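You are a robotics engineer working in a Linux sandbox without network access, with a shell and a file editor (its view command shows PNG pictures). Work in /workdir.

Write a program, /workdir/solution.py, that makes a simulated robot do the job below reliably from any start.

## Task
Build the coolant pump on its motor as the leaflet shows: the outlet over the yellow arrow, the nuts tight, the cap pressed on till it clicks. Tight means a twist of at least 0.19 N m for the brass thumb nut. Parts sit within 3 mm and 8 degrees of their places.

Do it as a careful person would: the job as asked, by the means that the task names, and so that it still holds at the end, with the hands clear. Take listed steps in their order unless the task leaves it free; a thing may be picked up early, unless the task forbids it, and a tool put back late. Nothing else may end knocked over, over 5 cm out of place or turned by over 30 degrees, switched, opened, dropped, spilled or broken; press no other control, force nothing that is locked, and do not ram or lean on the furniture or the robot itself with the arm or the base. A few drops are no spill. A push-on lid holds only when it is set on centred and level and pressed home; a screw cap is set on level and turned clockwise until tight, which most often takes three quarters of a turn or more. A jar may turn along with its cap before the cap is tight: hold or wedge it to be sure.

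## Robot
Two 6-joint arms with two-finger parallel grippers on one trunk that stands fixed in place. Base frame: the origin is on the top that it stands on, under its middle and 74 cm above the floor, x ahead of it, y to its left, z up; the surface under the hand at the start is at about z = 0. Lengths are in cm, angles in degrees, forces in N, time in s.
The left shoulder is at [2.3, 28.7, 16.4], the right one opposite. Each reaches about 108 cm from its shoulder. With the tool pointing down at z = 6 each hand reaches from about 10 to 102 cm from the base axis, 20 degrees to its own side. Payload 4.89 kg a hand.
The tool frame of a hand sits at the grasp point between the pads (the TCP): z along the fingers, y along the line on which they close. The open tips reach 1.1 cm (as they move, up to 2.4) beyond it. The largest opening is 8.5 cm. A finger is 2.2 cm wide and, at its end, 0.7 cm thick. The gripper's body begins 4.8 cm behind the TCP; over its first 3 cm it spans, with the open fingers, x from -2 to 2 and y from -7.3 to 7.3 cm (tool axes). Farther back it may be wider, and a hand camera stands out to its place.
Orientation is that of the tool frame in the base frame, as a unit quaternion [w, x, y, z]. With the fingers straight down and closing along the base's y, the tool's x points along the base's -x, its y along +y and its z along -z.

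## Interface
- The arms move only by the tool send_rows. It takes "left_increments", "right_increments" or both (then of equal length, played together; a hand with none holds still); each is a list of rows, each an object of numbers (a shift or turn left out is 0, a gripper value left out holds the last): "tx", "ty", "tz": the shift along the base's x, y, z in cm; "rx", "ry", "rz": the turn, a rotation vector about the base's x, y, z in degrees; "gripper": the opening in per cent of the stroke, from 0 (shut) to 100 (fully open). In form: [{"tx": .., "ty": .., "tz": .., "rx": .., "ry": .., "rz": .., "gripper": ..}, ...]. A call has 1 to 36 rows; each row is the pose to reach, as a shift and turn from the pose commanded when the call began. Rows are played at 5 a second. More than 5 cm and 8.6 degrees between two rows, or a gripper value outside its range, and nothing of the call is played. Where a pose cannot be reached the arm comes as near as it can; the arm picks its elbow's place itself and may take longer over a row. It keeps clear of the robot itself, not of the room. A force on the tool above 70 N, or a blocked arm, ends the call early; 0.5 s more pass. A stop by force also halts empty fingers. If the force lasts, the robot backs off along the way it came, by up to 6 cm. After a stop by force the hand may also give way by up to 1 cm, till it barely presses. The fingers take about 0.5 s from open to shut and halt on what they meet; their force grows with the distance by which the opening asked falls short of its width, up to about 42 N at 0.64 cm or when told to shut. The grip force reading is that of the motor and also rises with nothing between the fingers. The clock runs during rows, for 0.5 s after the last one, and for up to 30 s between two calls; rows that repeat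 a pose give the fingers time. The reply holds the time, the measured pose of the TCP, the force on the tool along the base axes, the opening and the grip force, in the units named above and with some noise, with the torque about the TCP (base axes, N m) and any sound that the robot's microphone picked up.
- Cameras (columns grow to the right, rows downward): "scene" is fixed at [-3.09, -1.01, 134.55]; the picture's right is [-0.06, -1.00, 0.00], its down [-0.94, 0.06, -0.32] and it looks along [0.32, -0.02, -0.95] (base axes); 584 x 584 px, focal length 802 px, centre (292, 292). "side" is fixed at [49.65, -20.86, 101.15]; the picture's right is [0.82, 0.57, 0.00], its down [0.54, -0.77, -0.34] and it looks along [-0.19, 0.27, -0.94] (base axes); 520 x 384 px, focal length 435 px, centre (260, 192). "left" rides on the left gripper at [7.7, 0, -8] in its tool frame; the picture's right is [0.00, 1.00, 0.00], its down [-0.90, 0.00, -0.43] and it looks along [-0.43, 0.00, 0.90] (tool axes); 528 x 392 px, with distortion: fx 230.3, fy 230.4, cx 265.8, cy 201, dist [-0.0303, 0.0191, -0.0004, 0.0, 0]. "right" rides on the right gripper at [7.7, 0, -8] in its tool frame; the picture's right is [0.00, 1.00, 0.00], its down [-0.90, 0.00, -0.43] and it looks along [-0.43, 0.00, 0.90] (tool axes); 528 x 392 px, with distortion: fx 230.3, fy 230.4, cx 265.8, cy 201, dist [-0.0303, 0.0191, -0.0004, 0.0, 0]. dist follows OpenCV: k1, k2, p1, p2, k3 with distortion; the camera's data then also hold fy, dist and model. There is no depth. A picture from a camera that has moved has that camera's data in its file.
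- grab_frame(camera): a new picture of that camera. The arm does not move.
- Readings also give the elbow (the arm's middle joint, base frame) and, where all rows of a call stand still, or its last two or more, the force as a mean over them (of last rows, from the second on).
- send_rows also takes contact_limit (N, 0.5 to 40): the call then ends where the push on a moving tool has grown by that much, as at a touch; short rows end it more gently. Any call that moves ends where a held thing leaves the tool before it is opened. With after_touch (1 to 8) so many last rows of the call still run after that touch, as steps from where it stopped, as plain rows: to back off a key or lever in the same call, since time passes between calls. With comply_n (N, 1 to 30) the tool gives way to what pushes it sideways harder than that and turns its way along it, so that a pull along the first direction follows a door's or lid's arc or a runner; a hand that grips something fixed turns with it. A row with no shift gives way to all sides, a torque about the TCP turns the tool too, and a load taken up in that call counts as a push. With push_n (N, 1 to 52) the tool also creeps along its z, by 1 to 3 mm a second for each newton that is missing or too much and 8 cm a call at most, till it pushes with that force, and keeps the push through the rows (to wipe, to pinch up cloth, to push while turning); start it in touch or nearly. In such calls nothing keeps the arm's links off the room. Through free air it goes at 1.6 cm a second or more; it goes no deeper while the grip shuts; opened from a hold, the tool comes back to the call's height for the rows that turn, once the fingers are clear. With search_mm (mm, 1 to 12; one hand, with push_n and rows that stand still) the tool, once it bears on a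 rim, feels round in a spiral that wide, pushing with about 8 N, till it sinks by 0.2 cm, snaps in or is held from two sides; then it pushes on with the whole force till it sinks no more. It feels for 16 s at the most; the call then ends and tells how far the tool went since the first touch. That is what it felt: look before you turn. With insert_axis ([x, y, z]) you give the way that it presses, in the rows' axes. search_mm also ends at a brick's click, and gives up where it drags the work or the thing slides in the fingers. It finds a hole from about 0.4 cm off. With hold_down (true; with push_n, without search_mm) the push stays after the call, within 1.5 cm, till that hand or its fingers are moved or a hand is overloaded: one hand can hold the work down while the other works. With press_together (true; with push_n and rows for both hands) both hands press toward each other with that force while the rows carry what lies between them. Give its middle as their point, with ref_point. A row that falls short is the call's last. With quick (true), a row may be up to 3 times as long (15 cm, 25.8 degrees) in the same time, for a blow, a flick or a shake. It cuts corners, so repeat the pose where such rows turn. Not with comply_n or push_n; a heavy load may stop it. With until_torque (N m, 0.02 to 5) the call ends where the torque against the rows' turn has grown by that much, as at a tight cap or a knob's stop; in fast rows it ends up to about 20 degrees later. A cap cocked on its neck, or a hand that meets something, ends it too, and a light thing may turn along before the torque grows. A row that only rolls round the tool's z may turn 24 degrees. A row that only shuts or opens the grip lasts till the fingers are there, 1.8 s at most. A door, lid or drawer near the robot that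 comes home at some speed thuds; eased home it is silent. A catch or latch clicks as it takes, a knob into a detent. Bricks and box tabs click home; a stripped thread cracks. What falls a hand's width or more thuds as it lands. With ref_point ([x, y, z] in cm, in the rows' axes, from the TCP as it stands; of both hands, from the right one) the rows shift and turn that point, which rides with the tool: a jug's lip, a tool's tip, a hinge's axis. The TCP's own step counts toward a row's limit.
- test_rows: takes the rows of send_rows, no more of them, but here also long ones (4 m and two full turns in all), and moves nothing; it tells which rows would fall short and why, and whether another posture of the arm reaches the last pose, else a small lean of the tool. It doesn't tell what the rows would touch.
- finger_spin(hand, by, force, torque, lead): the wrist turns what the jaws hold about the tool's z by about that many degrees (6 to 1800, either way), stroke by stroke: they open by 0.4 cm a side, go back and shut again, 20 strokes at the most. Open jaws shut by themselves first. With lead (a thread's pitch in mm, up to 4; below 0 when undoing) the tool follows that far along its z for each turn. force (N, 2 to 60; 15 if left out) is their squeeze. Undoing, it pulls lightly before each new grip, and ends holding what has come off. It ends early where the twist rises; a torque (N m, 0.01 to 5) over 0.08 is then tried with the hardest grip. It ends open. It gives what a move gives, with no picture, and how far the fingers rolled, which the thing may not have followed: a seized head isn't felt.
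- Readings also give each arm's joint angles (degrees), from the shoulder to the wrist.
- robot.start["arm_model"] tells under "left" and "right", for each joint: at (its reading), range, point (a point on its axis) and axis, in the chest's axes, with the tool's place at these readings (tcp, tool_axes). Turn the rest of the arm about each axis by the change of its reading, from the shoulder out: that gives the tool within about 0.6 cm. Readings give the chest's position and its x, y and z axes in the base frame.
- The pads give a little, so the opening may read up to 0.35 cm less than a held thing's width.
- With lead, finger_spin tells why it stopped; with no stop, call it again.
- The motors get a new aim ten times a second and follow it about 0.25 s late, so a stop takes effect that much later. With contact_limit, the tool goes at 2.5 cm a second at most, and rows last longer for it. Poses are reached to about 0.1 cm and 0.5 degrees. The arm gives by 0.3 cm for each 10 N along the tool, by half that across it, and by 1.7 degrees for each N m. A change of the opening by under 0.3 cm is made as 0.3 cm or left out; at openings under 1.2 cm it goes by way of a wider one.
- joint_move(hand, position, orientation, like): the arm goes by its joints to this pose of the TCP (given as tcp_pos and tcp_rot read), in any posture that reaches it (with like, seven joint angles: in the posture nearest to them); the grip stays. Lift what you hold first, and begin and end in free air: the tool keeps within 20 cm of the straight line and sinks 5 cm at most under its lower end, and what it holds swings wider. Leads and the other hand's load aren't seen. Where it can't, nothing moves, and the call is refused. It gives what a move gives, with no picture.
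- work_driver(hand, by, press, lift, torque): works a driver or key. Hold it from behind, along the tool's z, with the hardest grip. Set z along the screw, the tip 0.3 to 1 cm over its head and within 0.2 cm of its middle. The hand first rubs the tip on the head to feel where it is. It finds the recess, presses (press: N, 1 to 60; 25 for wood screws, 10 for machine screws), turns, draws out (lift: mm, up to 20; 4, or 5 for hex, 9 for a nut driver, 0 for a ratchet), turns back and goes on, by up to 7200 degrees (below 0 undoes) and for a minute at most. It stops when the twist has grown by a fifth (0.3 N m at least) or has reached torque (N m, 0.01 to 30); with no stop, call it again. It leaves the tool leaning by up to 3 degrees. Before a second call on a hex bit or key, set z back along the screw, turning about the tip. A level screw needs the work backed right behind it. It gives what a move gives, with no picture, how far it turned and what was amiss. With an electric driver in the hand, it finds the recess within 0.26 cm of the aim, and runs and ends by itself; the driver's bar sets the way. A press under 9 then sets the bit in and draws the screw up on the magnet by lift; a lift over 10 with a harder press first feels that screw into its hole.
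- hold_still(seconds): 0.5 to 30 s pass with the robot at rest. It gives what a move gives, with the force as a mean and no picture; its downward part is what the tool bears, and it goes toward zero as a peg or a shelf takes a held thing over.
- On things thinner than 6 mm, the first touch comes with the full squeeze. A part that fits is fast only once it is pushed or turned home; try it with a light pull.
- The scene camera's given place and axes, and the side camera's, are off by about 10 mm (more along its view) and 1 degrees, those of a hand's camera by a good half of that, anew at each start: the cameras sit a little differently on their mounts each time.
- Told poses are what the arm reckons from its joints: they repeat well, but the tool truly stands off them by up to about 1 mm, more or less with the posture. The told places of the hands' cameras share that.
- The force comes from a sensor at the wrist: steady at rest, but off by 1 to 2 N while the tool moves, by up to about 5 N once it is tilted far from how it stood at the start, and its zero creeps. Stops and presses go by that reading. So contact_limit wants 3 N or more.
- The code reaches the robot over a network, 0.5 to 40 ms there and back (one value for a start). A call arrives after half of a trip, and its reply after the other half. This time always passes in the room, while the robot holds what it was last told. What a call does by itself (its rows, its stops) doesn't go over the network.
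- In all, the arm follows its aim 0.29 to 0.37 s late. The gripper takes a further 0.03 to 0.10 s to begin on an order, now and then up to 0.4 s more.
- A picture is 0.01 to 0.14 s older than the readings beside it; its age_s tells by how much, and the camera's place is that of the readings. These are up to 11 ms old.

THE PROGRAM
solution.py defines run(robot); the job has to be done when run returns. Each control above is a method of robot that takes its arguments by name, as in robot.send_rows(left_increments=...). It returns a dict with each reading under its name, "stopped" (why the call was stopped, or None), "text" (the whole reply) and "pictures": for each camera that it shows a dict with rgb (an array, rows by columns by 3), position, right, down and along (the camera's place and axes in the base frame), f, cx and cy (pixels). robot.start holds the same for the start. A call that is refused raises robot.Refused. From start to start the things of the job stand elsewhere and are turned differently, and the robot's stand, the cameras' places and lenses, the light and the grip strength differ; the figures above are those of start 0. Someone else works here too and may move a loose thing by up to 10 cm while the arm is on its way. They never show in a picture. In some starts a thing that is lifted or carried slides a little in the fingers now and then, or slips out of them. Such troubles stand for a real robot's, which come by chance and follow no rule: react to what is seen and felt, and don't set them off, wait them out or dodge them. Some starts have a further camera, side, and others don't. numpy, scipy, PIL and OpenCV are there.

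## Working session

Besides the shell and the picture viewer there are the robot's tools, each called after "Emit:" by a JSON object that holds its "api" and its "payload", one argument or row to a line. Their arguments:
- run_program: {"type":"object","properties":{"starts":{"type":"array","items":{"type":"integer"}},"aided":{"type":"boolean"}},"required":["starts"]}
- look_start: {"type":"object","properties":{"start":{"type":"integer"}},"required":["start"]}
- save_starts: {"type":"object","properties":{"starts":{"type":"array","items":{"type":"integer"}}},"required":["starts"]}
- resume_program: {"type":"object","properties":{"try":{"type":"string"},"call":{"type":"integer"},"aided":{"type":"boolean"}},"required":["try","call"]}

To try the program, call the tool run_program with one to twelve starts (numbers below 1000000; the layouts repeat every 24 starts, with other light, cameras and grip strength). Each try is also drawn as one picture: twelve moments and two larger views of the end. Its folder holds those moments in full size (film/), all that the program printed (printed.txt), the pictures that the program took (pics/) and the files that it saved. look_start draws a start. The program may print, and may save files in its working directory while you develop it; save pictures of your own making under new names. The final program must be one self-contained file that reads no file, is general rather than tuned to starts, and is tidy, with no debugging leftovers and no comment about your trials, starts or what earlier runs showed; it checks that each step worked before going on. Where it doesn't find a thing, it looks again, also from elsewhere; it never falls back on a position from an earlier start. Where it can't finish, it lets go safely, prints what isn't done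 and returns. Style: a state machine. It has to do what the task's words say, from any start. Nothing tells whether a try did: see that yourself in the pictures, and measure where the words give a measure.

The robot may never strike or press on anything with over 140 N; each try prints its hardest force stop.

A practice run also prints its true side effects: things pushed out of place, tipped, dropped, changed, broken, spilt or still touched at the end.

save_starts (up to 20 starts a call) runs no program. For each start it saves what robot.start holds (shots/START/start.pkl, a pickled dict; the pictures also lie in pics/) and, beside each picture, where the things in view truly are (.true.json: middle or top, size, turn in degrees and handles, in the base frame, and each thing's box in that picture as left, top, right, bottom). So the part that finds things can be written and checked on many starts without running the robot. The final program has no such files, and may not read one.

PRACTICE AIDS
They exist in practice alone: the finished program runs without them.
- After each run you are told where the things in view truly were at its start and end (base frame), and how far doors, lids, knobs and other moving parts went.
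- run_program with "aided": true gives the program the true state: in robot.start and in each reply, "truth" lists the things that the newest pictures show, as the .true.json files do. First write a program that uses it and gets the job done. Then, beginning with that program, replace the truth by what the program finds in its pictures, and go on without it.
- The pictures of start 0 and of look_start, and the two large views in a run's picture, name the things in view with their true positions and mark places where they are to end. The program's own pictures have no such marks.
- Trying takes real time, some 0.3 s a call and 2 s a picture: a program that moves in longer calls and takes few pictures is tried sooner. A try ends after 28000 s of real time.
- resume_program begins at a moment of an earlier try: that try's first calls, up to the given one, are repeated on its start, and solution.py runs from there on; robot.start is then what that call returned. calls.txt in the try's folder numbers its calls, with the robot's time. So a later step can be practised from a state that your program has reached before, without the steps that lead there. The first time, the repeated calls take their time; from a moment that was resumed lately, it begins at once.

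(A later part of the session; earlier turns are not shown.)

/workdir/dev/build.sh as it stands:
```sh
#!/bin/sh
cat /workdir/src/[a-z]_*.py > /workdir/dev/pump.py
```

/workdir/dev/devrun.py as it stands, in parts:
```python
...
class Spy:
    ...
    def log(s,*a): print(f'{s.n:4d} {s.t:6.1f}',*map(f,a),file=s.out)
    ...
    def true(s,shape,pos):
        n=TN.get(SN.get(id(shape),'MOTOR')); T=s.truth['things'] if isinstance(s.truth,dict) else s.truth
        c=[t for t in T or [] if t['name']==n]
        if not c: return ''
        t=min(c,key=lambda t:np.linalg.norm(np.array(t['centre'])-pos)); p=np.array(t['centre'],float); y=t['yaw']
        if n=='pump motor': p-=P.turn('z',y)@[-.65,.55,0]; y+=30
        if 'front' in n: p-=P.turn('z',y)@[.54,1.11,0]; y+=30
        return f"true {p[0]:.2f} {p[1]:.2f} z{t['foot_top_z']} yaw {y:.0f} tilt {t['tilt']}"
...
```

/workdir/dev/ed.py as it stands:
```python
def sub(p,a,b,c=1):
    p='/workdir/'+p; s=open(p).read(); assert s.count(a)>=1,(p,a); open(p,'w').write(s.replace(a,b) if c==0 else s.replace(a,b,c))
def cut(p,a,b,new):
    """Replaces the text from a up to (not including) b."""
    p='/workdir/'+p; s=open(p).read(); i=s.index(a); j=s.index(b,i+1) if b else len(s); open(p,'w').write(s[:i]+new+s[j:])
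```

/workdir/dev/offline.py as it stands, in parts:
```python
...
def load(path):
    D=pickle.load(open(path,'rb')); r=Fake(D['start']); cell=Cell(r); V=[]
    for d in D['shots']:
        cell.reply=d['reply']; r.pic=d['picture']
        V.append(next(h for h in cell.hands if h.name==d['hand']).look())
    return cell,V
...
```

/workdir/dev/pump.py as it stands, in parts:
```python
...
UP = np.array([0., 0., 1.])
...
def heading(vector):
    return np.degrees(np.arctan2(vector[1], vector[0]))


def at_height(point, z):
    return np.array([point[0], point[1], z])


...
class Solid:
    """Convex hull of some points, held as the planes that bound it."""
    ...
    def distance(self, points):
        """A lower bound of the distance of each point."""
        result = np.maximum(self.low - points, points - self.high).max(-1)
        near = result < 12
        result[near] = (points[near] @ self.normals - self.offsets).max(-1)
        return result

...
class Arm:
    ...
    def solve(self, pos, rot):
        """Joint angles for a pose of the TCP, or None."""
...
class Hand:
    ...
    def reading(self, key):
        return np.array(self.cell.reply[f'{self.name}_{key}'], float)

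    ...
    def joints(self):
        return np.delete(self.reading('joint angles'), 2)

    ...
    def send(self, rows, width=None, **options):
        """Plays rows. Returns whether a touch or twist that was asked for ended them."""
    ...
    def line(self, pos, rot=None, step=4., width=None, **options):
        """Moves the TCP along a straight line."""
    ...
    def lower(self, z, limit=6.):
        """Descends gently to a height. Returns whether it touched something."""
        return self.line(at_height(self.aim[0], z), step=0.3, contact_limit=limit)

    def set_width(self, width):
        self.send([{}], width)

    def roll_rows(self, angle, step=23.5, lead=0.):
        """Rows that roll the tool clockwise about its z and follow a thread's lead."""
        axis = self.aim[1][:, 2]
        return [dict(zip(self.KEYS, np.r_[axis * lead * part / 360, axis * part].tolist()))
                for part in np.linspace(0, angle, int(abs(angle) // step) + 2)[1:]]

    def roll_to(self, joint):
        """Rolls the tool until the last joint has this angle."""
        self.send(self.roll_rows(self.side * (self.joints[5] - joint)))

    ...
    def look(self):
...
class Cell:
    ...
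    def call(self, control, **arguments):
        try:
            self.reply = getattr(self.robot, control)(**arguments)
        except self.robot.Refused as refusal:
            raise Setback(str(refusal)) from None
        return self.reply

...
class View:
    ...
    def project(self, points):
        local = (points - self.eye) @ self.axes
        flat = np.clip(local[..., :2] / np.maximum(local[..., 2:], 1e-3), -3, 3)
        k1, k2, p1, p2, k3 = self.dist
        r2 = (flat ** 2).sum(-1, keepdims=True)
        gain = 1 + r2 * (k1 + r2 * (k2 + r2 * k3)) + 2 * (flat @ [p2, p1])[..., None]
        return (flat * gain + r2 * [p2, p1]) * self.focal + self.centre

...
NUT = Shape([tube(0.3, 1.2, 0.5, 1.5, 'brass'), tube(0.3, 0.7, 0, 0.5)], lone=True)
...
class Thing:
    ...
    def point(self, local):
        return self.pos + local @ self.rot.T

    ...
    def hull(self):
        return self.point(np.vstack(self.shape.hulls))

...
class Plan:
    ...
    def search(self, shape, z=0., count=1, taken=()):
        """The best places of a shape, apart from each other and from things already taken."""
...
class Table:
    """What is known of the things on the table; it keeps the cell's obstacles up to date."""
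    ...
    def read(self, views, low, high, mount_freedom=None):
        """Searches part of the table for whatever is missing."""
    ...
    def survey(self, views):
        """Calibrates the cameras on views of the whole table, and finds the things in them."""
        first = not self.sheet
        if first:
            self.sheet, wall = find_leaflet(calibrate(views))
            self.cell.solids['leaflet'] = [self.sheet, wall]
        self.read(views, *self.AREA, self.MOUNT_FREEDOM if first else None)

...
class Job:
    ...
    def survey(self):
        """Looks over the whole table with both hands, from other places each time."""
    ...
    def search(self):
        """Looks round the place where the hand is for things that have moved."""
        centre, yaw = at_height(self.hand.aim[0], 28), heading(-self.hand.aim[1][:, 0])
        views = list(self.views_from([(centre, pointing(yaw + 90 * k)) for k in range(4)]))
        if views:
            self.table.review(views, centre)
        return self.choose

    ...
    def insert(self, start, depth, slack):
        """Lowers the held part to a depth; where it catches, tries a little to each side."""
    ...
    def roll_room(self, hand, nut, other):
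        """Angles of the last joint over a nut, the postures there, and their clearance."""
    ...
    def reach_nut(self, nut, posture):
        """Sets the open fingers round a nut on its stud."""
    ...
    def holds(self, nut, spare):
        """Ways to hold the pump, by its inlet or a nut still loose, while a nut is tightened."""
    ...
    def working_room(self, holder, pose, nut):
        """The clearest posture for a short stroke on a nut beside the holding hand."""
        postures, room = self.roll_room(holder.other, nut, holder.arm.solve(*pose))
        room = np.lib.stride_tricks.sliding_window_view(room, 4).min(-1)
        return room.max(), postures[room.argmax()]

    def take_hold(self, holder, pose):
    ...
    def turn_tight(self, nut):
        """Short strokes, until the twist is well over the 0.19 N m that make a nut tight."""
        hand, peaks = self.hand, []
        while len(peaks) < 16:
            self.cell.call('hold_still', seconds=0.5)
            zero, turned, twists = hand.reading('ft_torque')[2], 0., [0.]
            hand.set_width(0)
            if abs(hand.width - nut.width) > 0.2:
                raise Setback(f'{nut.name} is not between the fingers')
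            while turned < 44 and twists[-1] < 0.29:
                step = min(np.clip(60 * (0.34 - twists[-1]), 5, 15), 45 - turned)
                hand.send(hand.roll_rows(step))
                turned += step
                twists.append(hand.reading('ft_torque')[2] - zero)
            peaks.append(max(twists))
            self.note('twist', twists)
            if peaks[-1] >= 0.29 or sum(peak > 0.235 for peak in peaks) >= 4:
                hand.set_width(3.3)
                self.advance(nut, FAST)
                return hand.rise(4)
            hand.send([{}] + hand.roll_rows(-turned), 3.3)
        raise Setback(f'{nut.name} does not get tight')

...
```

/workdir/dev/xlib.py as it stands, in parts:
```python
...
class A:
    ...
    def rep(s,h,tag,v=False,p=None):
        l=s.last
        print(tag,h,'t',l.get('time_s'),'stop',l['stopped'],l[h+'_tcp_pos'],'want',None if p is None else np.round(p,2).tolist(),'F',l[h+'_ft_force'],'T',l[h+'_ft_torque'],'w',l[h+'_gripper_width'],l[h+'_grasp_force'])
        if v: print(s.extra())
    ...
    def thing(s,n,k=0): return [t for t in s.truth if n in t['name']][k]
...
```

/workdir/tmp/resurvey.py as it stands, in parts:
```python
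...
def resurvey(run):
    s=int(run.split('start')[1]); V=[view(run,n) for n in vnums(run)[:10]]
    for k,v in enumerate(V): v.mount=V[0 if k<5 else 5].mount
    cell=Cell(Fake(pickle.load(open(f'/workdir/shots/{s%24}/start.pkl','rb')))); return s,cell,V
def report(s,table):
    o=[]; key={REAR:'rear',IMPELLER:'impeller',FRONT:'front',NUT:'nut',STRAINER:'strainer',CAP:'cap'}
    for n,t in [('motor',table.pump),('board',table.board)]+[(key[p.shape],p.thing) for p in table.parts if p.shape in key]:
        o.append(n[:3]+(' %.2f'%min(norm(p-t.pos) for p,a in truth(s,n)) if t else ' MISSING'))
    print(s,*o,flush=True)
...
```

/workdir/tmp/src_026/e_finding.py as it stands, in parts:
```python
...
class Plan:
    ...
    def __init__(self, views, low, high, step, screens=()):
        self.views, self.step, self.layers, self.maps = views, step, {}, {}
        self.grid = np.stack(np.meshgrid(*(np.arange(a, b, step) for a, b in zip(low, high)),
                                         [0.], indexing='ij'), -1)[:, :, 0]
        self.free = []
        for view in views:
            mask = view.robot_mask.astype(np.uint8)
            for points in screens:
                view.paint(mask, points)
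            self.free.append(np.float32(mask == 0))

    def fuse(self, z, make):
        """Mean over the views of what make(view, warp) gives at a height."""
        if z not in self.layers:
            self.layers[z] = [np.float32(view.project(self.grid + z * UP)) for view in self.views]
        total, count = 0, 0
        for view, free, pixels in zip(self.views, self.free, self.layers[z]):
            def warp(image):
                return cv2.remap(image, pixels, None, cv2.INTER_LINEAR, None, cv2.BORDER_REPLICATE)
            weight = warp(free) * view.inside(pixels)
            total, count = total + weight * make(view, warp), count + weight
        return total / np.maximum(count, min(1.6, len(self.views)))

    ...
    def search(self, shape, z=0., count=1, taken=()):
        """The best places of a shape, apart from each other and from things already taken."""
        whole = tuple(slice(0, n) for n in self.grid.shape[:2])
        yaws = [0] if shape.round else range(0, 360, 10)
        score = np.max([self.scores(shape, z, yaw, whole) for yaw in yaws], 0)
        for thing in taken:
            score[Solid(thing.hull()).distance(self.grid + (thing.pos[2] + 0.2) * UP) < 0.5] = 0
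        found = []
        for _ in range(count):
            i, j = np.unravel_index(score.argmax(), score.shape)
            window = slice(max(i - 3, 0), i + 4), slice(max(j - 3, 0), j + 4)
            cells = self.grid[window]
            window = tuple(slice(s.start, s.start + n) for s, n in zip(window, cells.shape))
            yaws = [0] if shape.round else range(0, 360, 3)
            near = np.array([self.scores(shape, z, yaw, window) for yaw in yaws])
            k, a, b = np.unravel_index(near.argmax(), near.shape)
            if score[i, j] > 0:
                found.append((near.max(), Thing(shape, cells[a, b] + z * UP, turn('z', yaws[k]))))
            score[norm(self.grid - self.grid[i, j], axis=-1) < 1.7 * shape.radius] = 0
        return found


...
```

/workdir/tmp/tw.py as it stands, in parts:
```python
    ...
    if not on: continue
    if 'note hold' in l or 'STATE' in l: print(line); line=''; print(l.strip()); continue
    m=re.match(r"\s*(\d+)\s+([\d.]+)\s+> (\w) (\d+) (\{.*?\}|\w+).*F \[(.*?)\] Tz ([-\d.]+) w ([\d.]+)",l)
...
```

```bash
cd /workdir/runs; for s in 2 5 6 7 8 9 11 12; do echo "start $s"; grep "note twist\|note hold\|SETBACK" 027_start$s/log.txt | grep -v "no hand gets" | cut -c13-90 | sed 's/  note twist \[0.00 //; s/\]/ |/; s/0\././g' | tr -d '\n' | sed 's/  note hold/\n hold/g; s/SETBACK/\nSETBACK/g' | cut -c1-420; echo; done
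```

```text
start 2

 hold thumb nut 1 1.30 thumb nut 2.09 .12 .12 .14 |.06 .11 .11 .08 |.10 .10 .19 .15 |.10 .00 .18 |.12 -.03 .20 .15 |.10 -.04 .21 |.15 .01 .21 .16 |.12 -.01 .20 .19 |.17 .04 .23 .20 |.12 -.01 .19 .17 |.20 .11 .11 .19 |.19 .10 .18 .21 |.13 .03 .20 .18 |.16 .09 .16 .22 |.18 .07 .05 .20 |.19 .15 -.05 .28 |
SETBACK thumb nut 1 does not get tight | true 45.50 23.60 z[.0, 2.1 | yaw -72 
 hold thumb nut 1 1.30 thumb nut 2.19 .07 .03 .21 |.14 .07 .20 .22 |.17 .07 .09 .19 |.15 .04 .14 .24 |.17 .03 .13 .23 |.17 .02 .18 .19 |.12 -.02 .12 .16 |.11 -.04 .16 .16 |.09 .00 .19 |.11 -.01 .20 .13 |.17 .03 .19 .22 |.13 .01 .21 .18 |.12 .01 .20 .12 |.12 -.02 .19 .13 |.11 .00 .18 .20 |.08 .01 .17 |
SETBACK thumb nut 1 does not get tight | true 45.50 23.60 z[.0, 2.1 | yaw -72 
 hold thumb nut 1 1.30 thumb nut 2.13 .01 .20 .20 |.20 .10 .24 .27 .22 |.14 .03 .23 .19 |.15 .05 .27 .21 |.15 .06 .27 .17 |.18 .08 .24 .22 |
 hold thumb nut 2 1.30 thumb nut 3.03 .12 .16 .17 |.26 .27 .22 .18 .06 .05 |.02 .19 .09 .03 |-.01 .20 .13 .08 |-.03 .18 .10 .07 |.01 .17 .11 .06 |-.02 .19 .10 .04 |-.09 .16 .11 .05 |.02 .19 .15 .10 |.00 .15 .07 .04 |.02 .19 .14 .07 |.02 .17 .08 .05 |.04 .21 .15 .08 |.02 .20 .09 .05 |.00 .21 .17 .08 |.03 .22 .16 .08 |
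SETBACK thumb nut 2 does not get tight | true 45.50 23.60 z[.0, 2.1 | yaw -72 
 hold thumb nut 2 1.30 thumb nut 3.00 .21 .13 .07 |.08 .22 .13 .10 |.04 .23 .14 .08 |.05 .21 .20 .15 |.08 .13 .12 .12 |.06 .16 .15 .11 |.11 .11 .11 .15 |.05 .09 .13 |.08 .10 .13 |.08 .10 .17 |.07 .05 .09 |.08 .10 .15 |.05 .12 .17 .15 |.07 .06 .14 |.11 -.01 .15 .14 |.08 .03 .15 |
SETBACK thumb nut 2 does not get tight | true 45.50 23.60 z[.0, 2.1 | yaw -72 
 hold thumb nut 3 1.30 thumb nut 2.04 .19 .17 .14 |.13 -.01 .18 .17 |.09 -.03 .14 |.09 -.04 .19 |.13 -.01 .21 .16 |.14 .02 .20 .18 |.13 .01 .18 .17 |.13 .01 .21 .15 |.12 .01 .21 .18 |.17 .06 .25 .17 |.17 .08 .22 .17 |.16 .09 .29 |
 hold thumb nut 2 .23 inlet.04 .05 .07 |.14 .09 .11 .09 |.15 .13 .13 .16 |.21 .15 .04 .18 |.23 .18 .07 .13 |.22 .14 .05 .15 |.21 .15 -.04 .12 |.20 .15 .00 .11 |.26 .19 .06 .10 |.21 .13 .03 .12 |.21 .16 .05 .13 |.23 .16 .02 .14 |.27 .24 .16 .02 .17 |.25 .21 .12 -.02 .16 |.24 .17 .09 .11 |

start 5

SETBACK the left arm fell short | true 52.80 25.40 z[.0, 2.1 | yaw -39 tilt 0
SETBACK the left arm fell short | true 52.80 25.40 z[.0, 2.1 | yaw -39 tilt 0
SETBACK the left arm fell short | true 52.80 25.40 z[.0, 2.1 | yaw -39 tilt 0
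SETBACK the left arm fell short | true 52.80 25.40 z[.0, 2.1 | yaw -39 tilt 0
SETBACK the left arm fell short | true 52.80 25.40 z[.0, 2.1 | yaw -39 tilt 0
SETBACK the left arm fell short | true 52.80 25.40 z[.0, 2.1 | yaw -39 tilt 0
SETBACK the left arm fell short | true 52.80 25.40 z[.0, 2.1 | yaw -39 tilt 0
SETBACK the left arm fell short | true 52.80 25.40 z[.0, 2.1 | yaw -39 tilt 0
SETBACK the left arm fell short | true 52.80 25.40 z[.0, 2.1 | yaw -39 tilt 0

start 6

SETBACK the impeller is not gripped as planned | true 51.30 23.30 z[.0, 3.0 | 
SETBACK stopped in row 4 (left hand): the held thing left the tool; the comman
 hold thumb nut 1 1.30 thumb nut 2.21 .32 |
 hold thumb nut 2 1.30 thumb nut 3.04 .07 .09 |.20 .22 .25 .30 |
 hold thumb nut 3 .23 inlet.04 .05 .06 |.05 .05 .07 |.11 .10 .11 .08 |.12 .11 .15 .10 |.16 .16 .16 .50 |

start 7

 hold thumb nut 2 1.30 thumb nut 3.00 .08 .14 |.15 .25 .34 |
 hold thumb nut 3 1.30 thumb nut 1.01 .05 .09 |.15 .17 .30 |
 hold thumb nut 1 .23 inlet.13 .12 .15 .11 |.13 .14 .14 .14 |.12 .15 .18 .15 |.18 .18 .14 .17 |.14 .15 .16 .15 |.33 |

start 8

 hold thumb nut 2 1.30 thumb nut 3.05 .03 .08 |.10 .12 .16 .14 |.22 .20 .14 .05 .01 |-.01 .17 .07 .01 |-.02 .19 .12 .06 |-.01 .19 .12 .06 |-.02 .20 .13 .08 |-.02 .19 .13 .07 |.04 .21 .15 .08 |.05 .22 .16 .10 |.06 .23 .17 .11 |.04 .22 .14 .10 |.05 .23 .14 .10 |.06 .22 .18 .11 |.03 .22 .15 .06 |.02 .24 .16 .10 |
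SETBACK thumb nut 2 does not get tight | true 7.90 -6.90 z[.0, 2.1 | yaw 49 ti
SETBACK the left arm fell short | true 7.90 -6.90 z[.0, 2.1 | yaw 49 tilt 0
 hold thumb nut 3 1.30 thumb nut 1.00 .21 .28 .24 .19 |.15 .07 .25 .21 |.18 .10 .22 .23 |.16 .08 .26 .19 |.17 .09 .22 .22 |.20 .11 .10 .25 |
 hold thumb nut 1 1.30 thumb nut 2.07 .26 .22 .16 .15 |.04 .25 .20 .13 .12 |.06 .21 .21 .14 |.05 .24 .18 .11 |.07 .26 .21 .15 .10 |
 hold thumb nut 2 .23 inlet.04 .07 .09 |.08 .09 .11 |.12 .27 .22 .16 .13 |.07 .28 .20 .15 .13 |.06 .27 .20 .14 .12 |.07 .28 .21 .14 .13 |

start 9

 hold thumb nut 3 1.30 thumb nut 2.13 .14 .25 .25 |.37 |.34 |
 hold thumb nut 2 .23 inlet.04 .05 .05 |.05 .05 .07 |.07 .09 .09 |.08 .10 .06 |.16 .06 .40 |

start 11

 hold thumb nut 2 1.30 thumb nut 3.06 .10 .14 |.22 .24 .28 .31 |
 hold thumb nut 3 1.30 thumb nut 1.05 .11 .23 .21 |.40 |
 hold thumb nut 1 .23 inlet.07 .11 .09 .07 |.14 .14 .13 .12 |.15 .19 .15 .13 |.13 .13 .18 .15 |.16 .16 .16 .22 |.25 .21 .44 |

start 12

 hold thumb nut 3 1.30 thumb nut 2.15 .21 .23 .26 .22 |.25 .17 .04 .44 |
 hold thumb nut 2 1.30 thumb nut 1.00 .04 .07 |.26 .30 |
 hold thumb nut 1 .23 inlet.10 .12 .14 .12 |.14 .13 .15 .15 |.13 .14 .12 .11 |.15 .13 .16 .13 |.19 .18 .18 .15 .15 |.18 .11 .34 |
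```

```bash
cd /workdir/runs; grep -n -B4 "SETBACK" 027_start5/log.txt | cut -c1-250 | head -12;  grep -n -B4 "SETBACK the left" 027_start8/log.txt | cut -c1-250; grep "STATE tighten" 027_start2/log.txt 027_start5/log.txt 027_start8/log.txt; cat ../tmp/resurvey.py
```

```text
637- 429  620.9    > l 1 {'tx': 0.01, 'ty': 0.08, 'tz': 0.03}  [15.76 1.88 21.12] F [-0.20 -0.10 0.10] Tz 0.02 w 3.28 
638- 430  623.0    > l 7 {'tz': -1.97} {'contact_limit': 6.0} [15.79 1.98 19.21] F [-0.20 0.10 0.30] Tz 0.04 w 3.28 
639- 431  626.4    > l 16 {'tz': -0.09, 'rz': -330.0} {'until_torque': 0.09} [15.77 1.93 19.16] F [-0.40 -0.30 0.70] Tz -0.05 w 2.36 stopped in row 14 (left hand): the torque grew by the amount
640- 432  627.5    > l 1 {'gripper': 38.82}  [15.77 1.94 19.16] F [0.00 -0.10 0.20] Tz 0.02 w 3.32 
641: 432  627.5 SETBACK the left arm fell short | true 52.80 25.40 z[0.0, 2.1] yaw -39 tilt 0
--
695- 481  686.5    > l 16 {'tz': -0.09, 'rz': -330.0} {'until_torque': 0.09} [15.77 1.97 19.17] F [0.70 0.10 0.30] Tz -0.25 w 2.40 stopped in row 3 (left hand): the torque grew by the amount 
696- 482  687.7    > l 1 {'gripper': 38.82}  [15.77 1.98 19.17] F [0.20 -0.30 0.10] Tz 0.03 w 3.32 
697- 483  688.8    > l 2 {'tz': 4.0}  [15.75 1.97 23.17] F [0.20 0.10 -0.60] Tz 0.01 w 3.32 
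698- 485  690.8    > l 6 {'tx': 2.69, 'ty': -7.32, 'tz': -0.02, 'rx': -0.07, 'ry': -0.09, 'rz': 2.29}  [18.39 -5.36 23.13] F [0.50 0.20 0.00] Tz 0.01 w 3.32 
699: 485  690.8 SETBACK the left arm fell short | true 52.80 25.40 z[0.0, 2.1] yaw -39 tilt 0
--
860- 616  838.9    > l 2 {'tx': 0.02, 'tz': -2.0}  [26.55 -12.02 21.16] F [0.20 0.40 0.90] Tz 0.00 w 3.27 
861- 617  841.0    > l 7 {'tz': -2.0} {'contact_limit': 6.0} [26.58 -12.02 19.13] F [0.30 0.30 0.90] Tz -0.03 w 3.27 
862- 618  842.3    > l 16 {'tz': -0.09, 'rz': -330.0} {'until_torque': 0.09} [26.58 -12.02 19.13] F [0.20 0.20 0.70] Tz 0.03 w 2.43 stopped in row 4 (left hand): the torque grew by the amount 
863- 619  843.4    > l 1 {'gripper': 38.82}  [26.58 -12.02 19.13] F [0.00 0.50 1.10] Tz 0.00 w 3.34 
864: 619  843.4 SETBACK the left arm fell short | true 7.90 -6.90 z[0.0, 2.1] yaw 49 tilt 0
027_start2/log.txt: 390  554.0 STATE tighten strainer right real 1675
027_start2/log.txt: 593  779.1 STATE tighten strainer left real 2568
027_start2/log.txt: 790  993.5 STATE tighten strainer left real 3582
027_start2/log.txt:1037 1252.2 STATE tighten strainer left real 4763
027_start2/log.txt:1212 1429.8 STATE tighten strainer left real 5649
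027_start8/log.txt: 430  637.6 STATE tighten strainer right real 1828
027_start8/log.txt: 690  913.8 STATE tighten strainer left real 2827
exec(open('/workdir/dev/offline.py').read())
def resurvey(run):
    s=int(run.split('start')[1]); V=[view(run,n) for n in vnums(run)[:10]]
    for k,v in enumerate(V): v.mount=V[0 if k<5 else 5].mount
    cell=Cell(Fake(pickle.load(open(f'/workdir/shots/{s%24}/start.pkl','rb')))); return s,cell,V
def report(s,table):
    o=[]; key={REAR:'rear',IMPELLER:'impeller',FRONT:'front',NUT:'nut',STRAINER:'strainer',CAP:'cap'}
    for n,t in [('motor',table.pump),('board',table.board)]+[(key[p.shape],p.thing) for p in table.parts if p.shape in key]:
        o.append(n[:3]+(' %.2f'%min(norm(p-t.pos) for p,a in truth(s,n)) if t else ' MISSING'))
    print(s,*o,flush=True)
if __name__=='__main__':
  for a in sys.argv[1:]:
    if a.startswith('023'): s=int(a.split('start')[1]); cell,V=load(f'/workdir/runs/{a}/survey.pkl')
    else: s,cell,V=resurvey(a)
    table=Table(cell); table.survey(V); report(s,table)
```

```bash
cd /workdir; cat > tmp/c.py <<'E'
import resource,sys,time
exec(open('/workdir/tmp/resurvey.py').read().split("if __name__")[0])
def rss(): return resource.getrusage(0).ru_maxrss//1024
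s,cell,V=resurvey('027_start7'); print('loaded',rss()); t=time.time()
table=Table(cell); table.survey(V); report(s,table); print(rss(),time.time()-t)
E
python3 tmp/c.py; cat > tmp/e.py <<'E'
exec(open('/workdir/dev/ed.py').read())
sub('src/e_finding.py',"self.views, self.step, self.layers, self.maps = views, step, {}, {}","self.views, self.step, self.maps = views, step, {}")
cut('src/e_finding.py',"        if z not in self.layers:","            def warp(image):",'''        total, count = 0, 0
        for view, free in zip(self.views, self.free):
            pixels = np.float32(view.project(self.grid + z * UP))

''')
sub('src/e_finding.py',"""            score[Solid(thing.hull()).distance(self.grid + (thing.pos[2] + 0.2) * UP) < 0.5] = 0
""","""            apart = Solid(thing.hull()).distance(self.grid + (thing.pos[2] + 0.6) * UP)
            score[apart < 0.9 * shape.tubes[0][2]] = 0
""")
E
python3 tmp/e.py; sh dev/build.sh; python3 tmp/c.py
```

```text
loaded 154
7 mot 0.10 boa 0.06 rea 0.21 imp 0.06 fro 0.20 nut 0.18 nut 0.11 nut 0.11 str 0.04 cap 0.17
528 19.60508131980896
loaded 154
7 mot 0.10 boa 0.06 rea 0.21 imp 0.06 fro 0.20 nut 0.18 nut 0.11 nut 0.11 str 0.04 cap 0.17
334 20.537128686904907
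```

```bash
cd /workdir; cat > dev/exp1.py <<'E'
import numpy as np, pump as P
from pump import *
def body(job,spy):
    t=job.table; nut=t.nuts[0]
    merit,holder,pose,anchor=max(job.holds(nut,t.nuts[1:]),key=lambda h:h[0]); job.take_hold(holder,pose)
    hand=job.hand
    post,room=job.roll_room(hand,nut,holder.arm.solve(*holder.aim))
    radial=heading(t.pump.point(nut.seat)-t.pump.pos)
    off=[(heading(hand.arm.pose(p)[1][:,0])-radial+90)%180-90 for p in post]
    spy.log('room',room.round(1),'off',np.round(off))
    job.reach_nut(nut,job.working_room(holder,holder.aim,nut)[1])
    def yaw():
        hand.look(); return spy.true(NUT,t.pump.point(nut.seat))
    def window(steps,tag):
        job.cell.call('hold_still',seconds=.5); z=hand.reading('ft_torque')[2]; hand.set_width(0); g=hand.reading('grasp_force'); T=[]
        for s in steps: hand.send(hand.roll_rows(s)); T.append(hand.reading('ft_torque')[2]-z)
        hand.send([{}]+hand.roll_rows(-sum(steps)),3.3); spy.log('RES',tag,'grip',g,T,yaw())
    spy.log('RES start',yaw())
    for k in range(6): window([15]*3,'tip')
    window([5]*9,'fine')
    for T in (.22,.26,.3):
        r=hand.send([{}]+hand.roll_rows(45,step=5),0,until_torque=T); a=hand.joints[5]; hand.set_width(3.3); hand.aim=hand.pose
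        spy.log('RES until',T,r,yaw()); hand.roll_to(job.working_room(holder,holder.aim,nut)[1][5])
    for k in range(2):
        r=job.cell.call('finger_spin',hand=hand.name,by=40,force=60,torque=.4); spy.log('RES spin',r['text'][r['text'].index('chest axes')+60:].replace('\n',' | '),yaw())
        hand.aim=hand.pose; hand.set_width(3.3); hand.roll_to(job.working_room(holder,holder.aim,nut)[1][5])
    window([15]*3,'tip')
    z0=hand.aim[0][2]
    hand.lower(z0-.55); spy.log('RES z',hand.pose[0][2]-z0)
    for k in range(2): window([15]*3,'deeper')
    hand.line(at_height(hand.aim[0],z0+3))
    ok=[i for i in range(len(post)-2) if room[i:i+3].min()>.2 and max(abs(off[i]),abs(off[i+2]))<30]
    spy.log('RES tangential',ok)
    if ok:
        hand.roll_to(post[ok[0]][5]); hand.line(at_height(hand.aim[0],z0+1)); hand.lower(z0-2); spy.log('RES z',hand.pose[0][2]-z0)
        for k in range(3): window([10]*3,'deep')
E
cat > solution.py <<'E'
import sys; sys.path.insert(0,'/workdir/dev')
import devrun,exp1
def run(robot): devrun.run(robot,resume='027_start2/ck/0390',body=exp1.body)
E
ls runs/027_start2/ck | grep 0390
```

```text
0390_tighten.pkl
```

Emit:
{"api": "resume_program", "payload": {
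  "try": "027_start2",
  "call": 390,
  "aided": true
}}

```text
start 2: the program ran to its end; ended at 699 s after 140 calls; force stops 0; side effects: pump nut2 is still touched; picture: runs/028_start2/film.png
truly, at the start (base frame, cm): pump motor middle [18.7, 8.9, 8.9], turned -19.0 degrees; white rear casing middle [23.1, 39.5, 2.1], turned 3.0 degrees; ceramic spindle middle [33.0, 30.5, 3.4], turned -91.0 degrees; carbon thrust ring middle [30.9, 26.0, 1.7], turned -91.0 degrees; carbon thrust ring middle [35.1, 26.0, 1.7], turned -91.0 degrees; green impeller middle [23.2, 29.4, 1.5], turned -63.0 degrees; red casing seal middle [32.9, 19.5, 1.6], turned -91.0 degrees; black front casing middle [37.6, -14.3, 2.3], turned 79.0 degrees; brass inlet strainer middle [45.5, 23.6, 1.1], turned -72.0 degrees; brass thumb nut middle [45.6, -29.9, 0.8], turned 76.0 degrees; brass thumb nut middle [14.3, -16.2, 0.8], turned 161.0 degrees; brass thumb nut middle [32.2, 4.4, 0.8], turned -179.0 degrees; orange inlet cap middle [19.9, -23.8, 0.9], turned -117.0 degrees; pump leaflet middle [61.6, 6.4, 13.3], turned -87.0 degrees; pump parts board middle [32.9, 26.5, 1.1], turned -91.0 degrees
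truly, at the end (base frame, cm): pump motor middle [18.7, 8.8, 8.9], turned -21.0 degrees; white rear casing middle [19.1, 8.2, 11.6], turned 12.0 degrees; ceramic spindle middle [19.1, 8.2, 12.7], turned -95.0 degrees; carbon thrust ring middle [19.0, 8.2, 14.5], turned -95.0 degrees; carbon thrust ring middle [19.0, 8.2, 11.0], turned -166.0 degrees; green impeller middle [19.0, 8.1, 12.7], turned -67.0 degrees; red casing seal middle [19.2, 8.2, 13.3], turned -82.0 degrees; black front casing middle [20.1, 8.9, 15.8], turned -21.0 degrees; brass inlet strainer middle [45.5, 23.6, 1.1], turned -72.0 degrees; brass thumb nut middle [20.7, 12.3, 16.8], turned 77.0 degrees; brass thumb nut middle [21.9, 4.6, 16.9], turned -103.0 degrees; brass thumb nut middle [14.6, 7.5, 16.9], turned -24.0 degrees; orange inlet cap middle [19.9, -23.8, 0.9], turned -117.0 degrees; pump parts board middle [32.9, 26.5, 1.1], turned -91.0 degrees; pump leaflet middle [61.6, 6.4, 13.3], turned -87.0 degrees
```

```bash
cd /workdir/runs; d=$(ls -d 028*); grep "RES\|room\|Error\|END" $d/log.txt | cut -c1-420
```

```text
 401  572.2 room [3.60 3.40 3.20 2.70 2.30 2.20 1.80 1.60 1.60 1.90 2.40 3.10 2.60 1.20 0.90 0.40 -0.70 -0.70 0.30 1.60 1.60 1.90 2.40] off [-23.00 -38.00 -53.00 -68.00 -83.00 82.00 67.00 52.00 37.00 22.00 7.00 -8.00 -23.00 -38.00 -53.00 -68.00 -83.00 82.00 67.00 52.00 37.00 22.00 7.00]
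 408  581.8 RES start true 20.70 12.30 z[16.1, 17.6] yaw 90 tilt 0
 415  587.6 RES tip grip 21.10 [0.05 0.11 0.10] true 20.70 12.30 z[16.1, 17.6] yaw 89 tilt 0
 422  593.5 RES tip grip 20.60 [0.08 0.10 0.12] true 20.70 12.30 z[16.1, 17.6] yaw 88 tilt 0
 429  599.4 RES tip grip 20.70 [0.08 0.08 0.13] true 20.70 12.30 z[16.1, 17.6] yaw 88 tilt 0
 436  605.2 RES tip grip 21.00 [0.12 0.02 0.16] true 20.70 12.30 z[16.1, 17.6] yaw 87 tilt 0
 443  611.1 RES tip grip 20.60 [0.12 0.01 0.13] true 20.70 12.30 z[16.1, 17.6] yaw 86 tilt 0
 450  617.0 RES tip grip 20.50 [0.10 -0.05 0.15] true 20.70 12.30 z[16.1, 17.6] yaw 86 tilt 0
 463  627.6 RES fine grip 20.70 [0.21 0.14 0.14 0.09 0.02 -0.02 0.16 0.17 0.19] true 20.70 12.30 z[16.1, 17.6] yaw 84 tilt 0
 466  630.0 RES until 0.22 True true 20.70 12.40 z[16.1, 17.6] yaw 83 tilt 0
 470  633.1 RES until 0.26 True true 20.70 12.40 z[16.1, 17.6] yaw 83 tilt 0
 474  638.4 RES until 0.30 False true 20.80 12.30 z[16.1, 17.6] yaw 81 tilt 0
 477  645.4 RES spin 0]] | fingers rolled: 40.0 | strokes: 1 true 20.80 12.30 z[16.1, 17.6] yaw 81 tilt 0
 481  654.1 RES spin 0]] | fingers rolled: 40.0 | strokes: 1 true 20.70 12.30 z[16.1, 17.6] yaw 80 tilt 0
 490  662.5 RES tip grip 20.70 [0.13 0.05 0.24] true 20.70 12.30 z[16.1, 17.6] yaw 79 tilt 0
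 491  663.5 RES z -0.51
 498  669.3 RES deeper grip 20.70 [0.13 0.04 0.24] true 20.70 12.30 z[16.1, 17.6] yaw 79 tilt 0
 505  675.1 RES deeper grip 20.50 [0.17 0.05 0.22] true 20.70 12.30 z[16.1, 17.6] yaw 78 tilt 0
 506  675.9 RES tangential [9 10]
 509  681.4 RES z -2.00
 516  687.2 RES deep grip 20.80 [0.08 0.21 0.14] true 20.70 12.30 z[16.1, 17.6] yaw 78 tilt 0
 523  693.0 RES deep grip 20.80 [-0.09 0.17 0.08] true 20.70 12.30 z[16.1, 17.6] yaw 77 tilt 0
 530  699.0 RES deep grip 20.80 [-0.03 0.21 0.14] true 20.70 12.30 z[16.1, 17.6] yaw 77 tilt 0
 530  699.0 END real 739
```

```bash
cd /workdir; grep -l "crack" runs/02[678]*/log.txt; cat > tmp/c.py <<'E'
import pickle,glob,sys,re,numpy as np
for run in sys.argv[1:]:
    L=open(f'/workdir/runs/{run}/log.txt').read().splitlines()
    ev={}
    for l in L:
        if re.search('STATE (run_down|tighten)|note hold',l): ev[int(l[:4])]=ev.get(int(l[:4]),'')+' '+' '.join(l.split()[2:]).replace('thumb ','')[:32]
    first=min(ev); out=[(n,e) for n,e in ev.items()]; last=None
    for f in sorted(glob.glob(f'/workdir/runs/{run}/views/*.pkl')):
        n=int(f[-8:-4])
        if n<first: continue
        T=pickle.load(open(f,'rb'))['truth']; T=T['things'] if isinstance(T,dict) else T
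        m=[t for t in T if t['name']=='pump motor']
        if not m: continue
        m=m[0]; o=['']*3
        for t in T:
            if 'nut' in t['name']:
                a=np.degrees(np.arctan2(t['centre'][1]-m['centre'][1],t['centre'][0]-m['centre'][0]))-m['yaw']-30
                o[int(round(((a-60)%360)/120))%3]=f"{(t['yaw']-m['yaw'])%360:.0f}@{t['foot_top_z'][0]}"
        if o!=last: out.append((n,'      '+' '.join(f'{x:>9}' for x in o)))
        last=o
    print(run); [print(n,e) for n,e in sorted(out)]
E
python3 tmp/c.py 027_start8 027_start9
```

```text
027_start8
338        158@16.7   68@16.7   30@16.7
338  STATE run_down strainer right re
363        340@16.1   68@16.7   31@16.7
384        339@16.1  265@16.1   30@16.7
405        339@16.1  265@16.1  215@16.1
414        114@16.1  265@16.1  215@16.1
423        115@16.1  169@16.1  216@16.1
430  STATE tighten strainer right rea note hold nut 2 1.30 nut 3
435        114@16.1  169@16.1  107@16.1
443        115@16.1  169@16.1  107@16.1
566        115@16.1   69@16.1  106@16.1
574  STATE run_down strainer left rea
606        115@16.1   69@16.1   64@16.1
635  STATE run_down strainer left rea
665        115@16.1   69@16.1   56@16.1
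690  STATE tighten strainer left real note hold nut 3 1.30 nut 1
694        115@16.1   69@16.1   48@16.1
752  note hold nut 1 1.30 nut 2
756        116@16.1   70@16.1   29@16.1
808  note hold nut 2 0.23 inlet
814        115@16.1   69@16.1   28@16.1
823        115@16.1   69@16.1   29@16.1
877        115@16.1  336@16.1   29@16.1
027_start9
319        322@16.7  104@16.7  252@16.7
319  STATE run_down strainer left rea
345        143@16.1  104@16.7  252@16.7
367        143@16.1  284@16.1  252@16.7
387        142@16.1  284@16.1   71@16.1
396        281@16.1  284@16.1   71@16.1
405        281@16.1  189@16.1   71@16.1
412  STATE tighten strainer left real note hold nut 3 1.30 nut 2
416        282@16.1  189@16.1  305@16.1
423        282@16.1  190@16.1  308@16.1
443        283@16.1  190@16.1  253@16.1
455  note hold nut 2 0.23 inlet
511        283@16.1    0@16.1  253@16.1
```

```bash
cd /workdir; cat > tmp/slides.py <<'E'
import re,glob,sys,numpy as np
for f in sorted(glob.glob(f'/workdir/runs/{sys.argv[1]}*/log.txt')):
    st='';part='';ins=0;out=[];dz0=None
    for l in open(f):
        m=re.search(r'STATE (\w+) (.*) (left|right) real',l)
        if m:
            if st=='place' and ins>(1): out.append(f'{part}: {ins} lowerings')
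            st,part=m[1],m[2]; ins=0; dz0=None
        if st=='place' and "'contact_limit': 6.0" in l: ins+=1
        m=re.search(r'fit (\w+) 1v q ([\d.]+) \[(.*?)\] moved \[(.*?)\] yaw \S+ tilt (\S+) true (\S+) (\S+) z\[(\S+), (\S+)\] yaw \S+ tilt (\d+)',l)
        if m and st=='place' and m[1]!='PUMP':
            p=np.array(m[3].split(),float); mv=np.array(m[4].split(),float); e=np.array([m[6],m[7],m[8]],float)-p
            if np.abs(mv).max()>.12 or float(m[2])<.3 or (np.abs(e[:2]).max()<1 and (abs(e[2])>.22 or int(m[10])>1)) or float(m[5])>2: out.append(f'{l[:4]} {m[1]} q{m[2]} mv{mv} tilt{m[5]} e{e.round(1)} T{m[10]}')
        if 'note seal' in l and float(l.split()[-1])>1.5: out.append(l.strip())
    print(f.split('/')[-2],*out,sep='\n   ')
E
python3 tmp/slides.py 027 | cut -c1-110 | head -70
```

```text
027_start1
027_start10
027_start11
    196 SEAL q0.68 mv[-0.01  0.19  0.02] tilt1.28 e[ 0.  -0.2  0. ] T1
   211  253.1   note seal [0.01 0.05 13.07] 4.18
   220  263.0   note seal [0.00 0.03 13.05] 1.92
027_start12
   spindle: 2 lowerings
   234  280.8   note seal [-0.04 0.03 13.04] 1.60
   front casing: 2 lowerings
   strainer: 3 lowerings
027_start2
   strainer: 4 lowerings
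027_start3
    127 SPINDLE q0.67 mv[-0.04  0.02  0.  ] tilt0.27 e[ 0. -0.  0.] T2
    150 RING q0.28 mv[-0.01 -0.02  0.  ] tilt0.31 e[ 0.  -0.  -0.1] T0
    174 IMPELLER q0.36 mv[ 0.02 -0.11 -0.01] tilt0.56 e[-0.   0.2 -0.2] T0
    177 IMPELLER q0.35 mv[-0.05  0.02 -0.01] tilt0.30 e[ 0.1  0.1 -0.3] T0
    180 IMPELLER q0.34 mv[ 0.05 -0.04 -0.01] tilt0.41 e[ 0.1  0.1 -0.3] T0
    221 SEAL q0.83 mv[-0.01  0.13  0.01] tilt0.86 e[ 0.1 -0.   0. ] T1
027_start4
027_start5
     76 REAR q0.45 mv[0.01 0.   0.01] tilt0.28 e[ 0.  -0.  -0.1] T2
   impeller: 2 lowerings
   217  260.3   note seal [0.01 -0.01 13.06] 1.90
   thumb nut 1: 7 lowerings
027_start6
     80 REAR q0.47 mv[-0.01 -0.01  0.  ] tilt0.08 e[ 0.   0.1 -0.1] T2
   thumb nut 2: 2 lowerings
   strainer: 2 lowerings
027_start7
   thumb nut 1: 2 lowerings
027_start8
    196 RING q0.34 mv[-0.01 -0.13 -0.  ] tilt0.10 e[ 0.1  0.  -0. ] T1
027_start9
   cap: 2 lowerings
```

```bash
cd /workdir; ls; wc -l src/*.py dev/*.py; cat dev/build.sh; cat solution.py
```

```text
dev
pics
runs
shots
solution.py
src
start0
tmp
   198 src/a_geometry.py
   265 src/b_motion.py
   215 src/c_pictures.py
   161 src/d_shapes.py
   174 src/e_finding.py
   161 src/f_table.py
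   523 src/g_job.py
    95 dev/devrun.py
     5 dev/ed.py
    36 dev/exp1.py
    26 dev/geo.py
    16 dev/kin.py
    13 dev/layouts.py
    57 dev/offline.py
  1697 dev/pump.py
    91 dev/shape.py
    46 dev/xlib.py
    51 dev/ylib.py
    23 dev/zlib_.py
  3853 total
#!/bin/sh
cat /workdir/src/[a-z]_*.py > /workdir/dev/pump.py
import sys; sys.path.insert(0,'/workdir/dev')
import devrun,exp1
def run(robot): devrun.run(robot,resume='027_start2/ck/0390',body=exp1.body)
```

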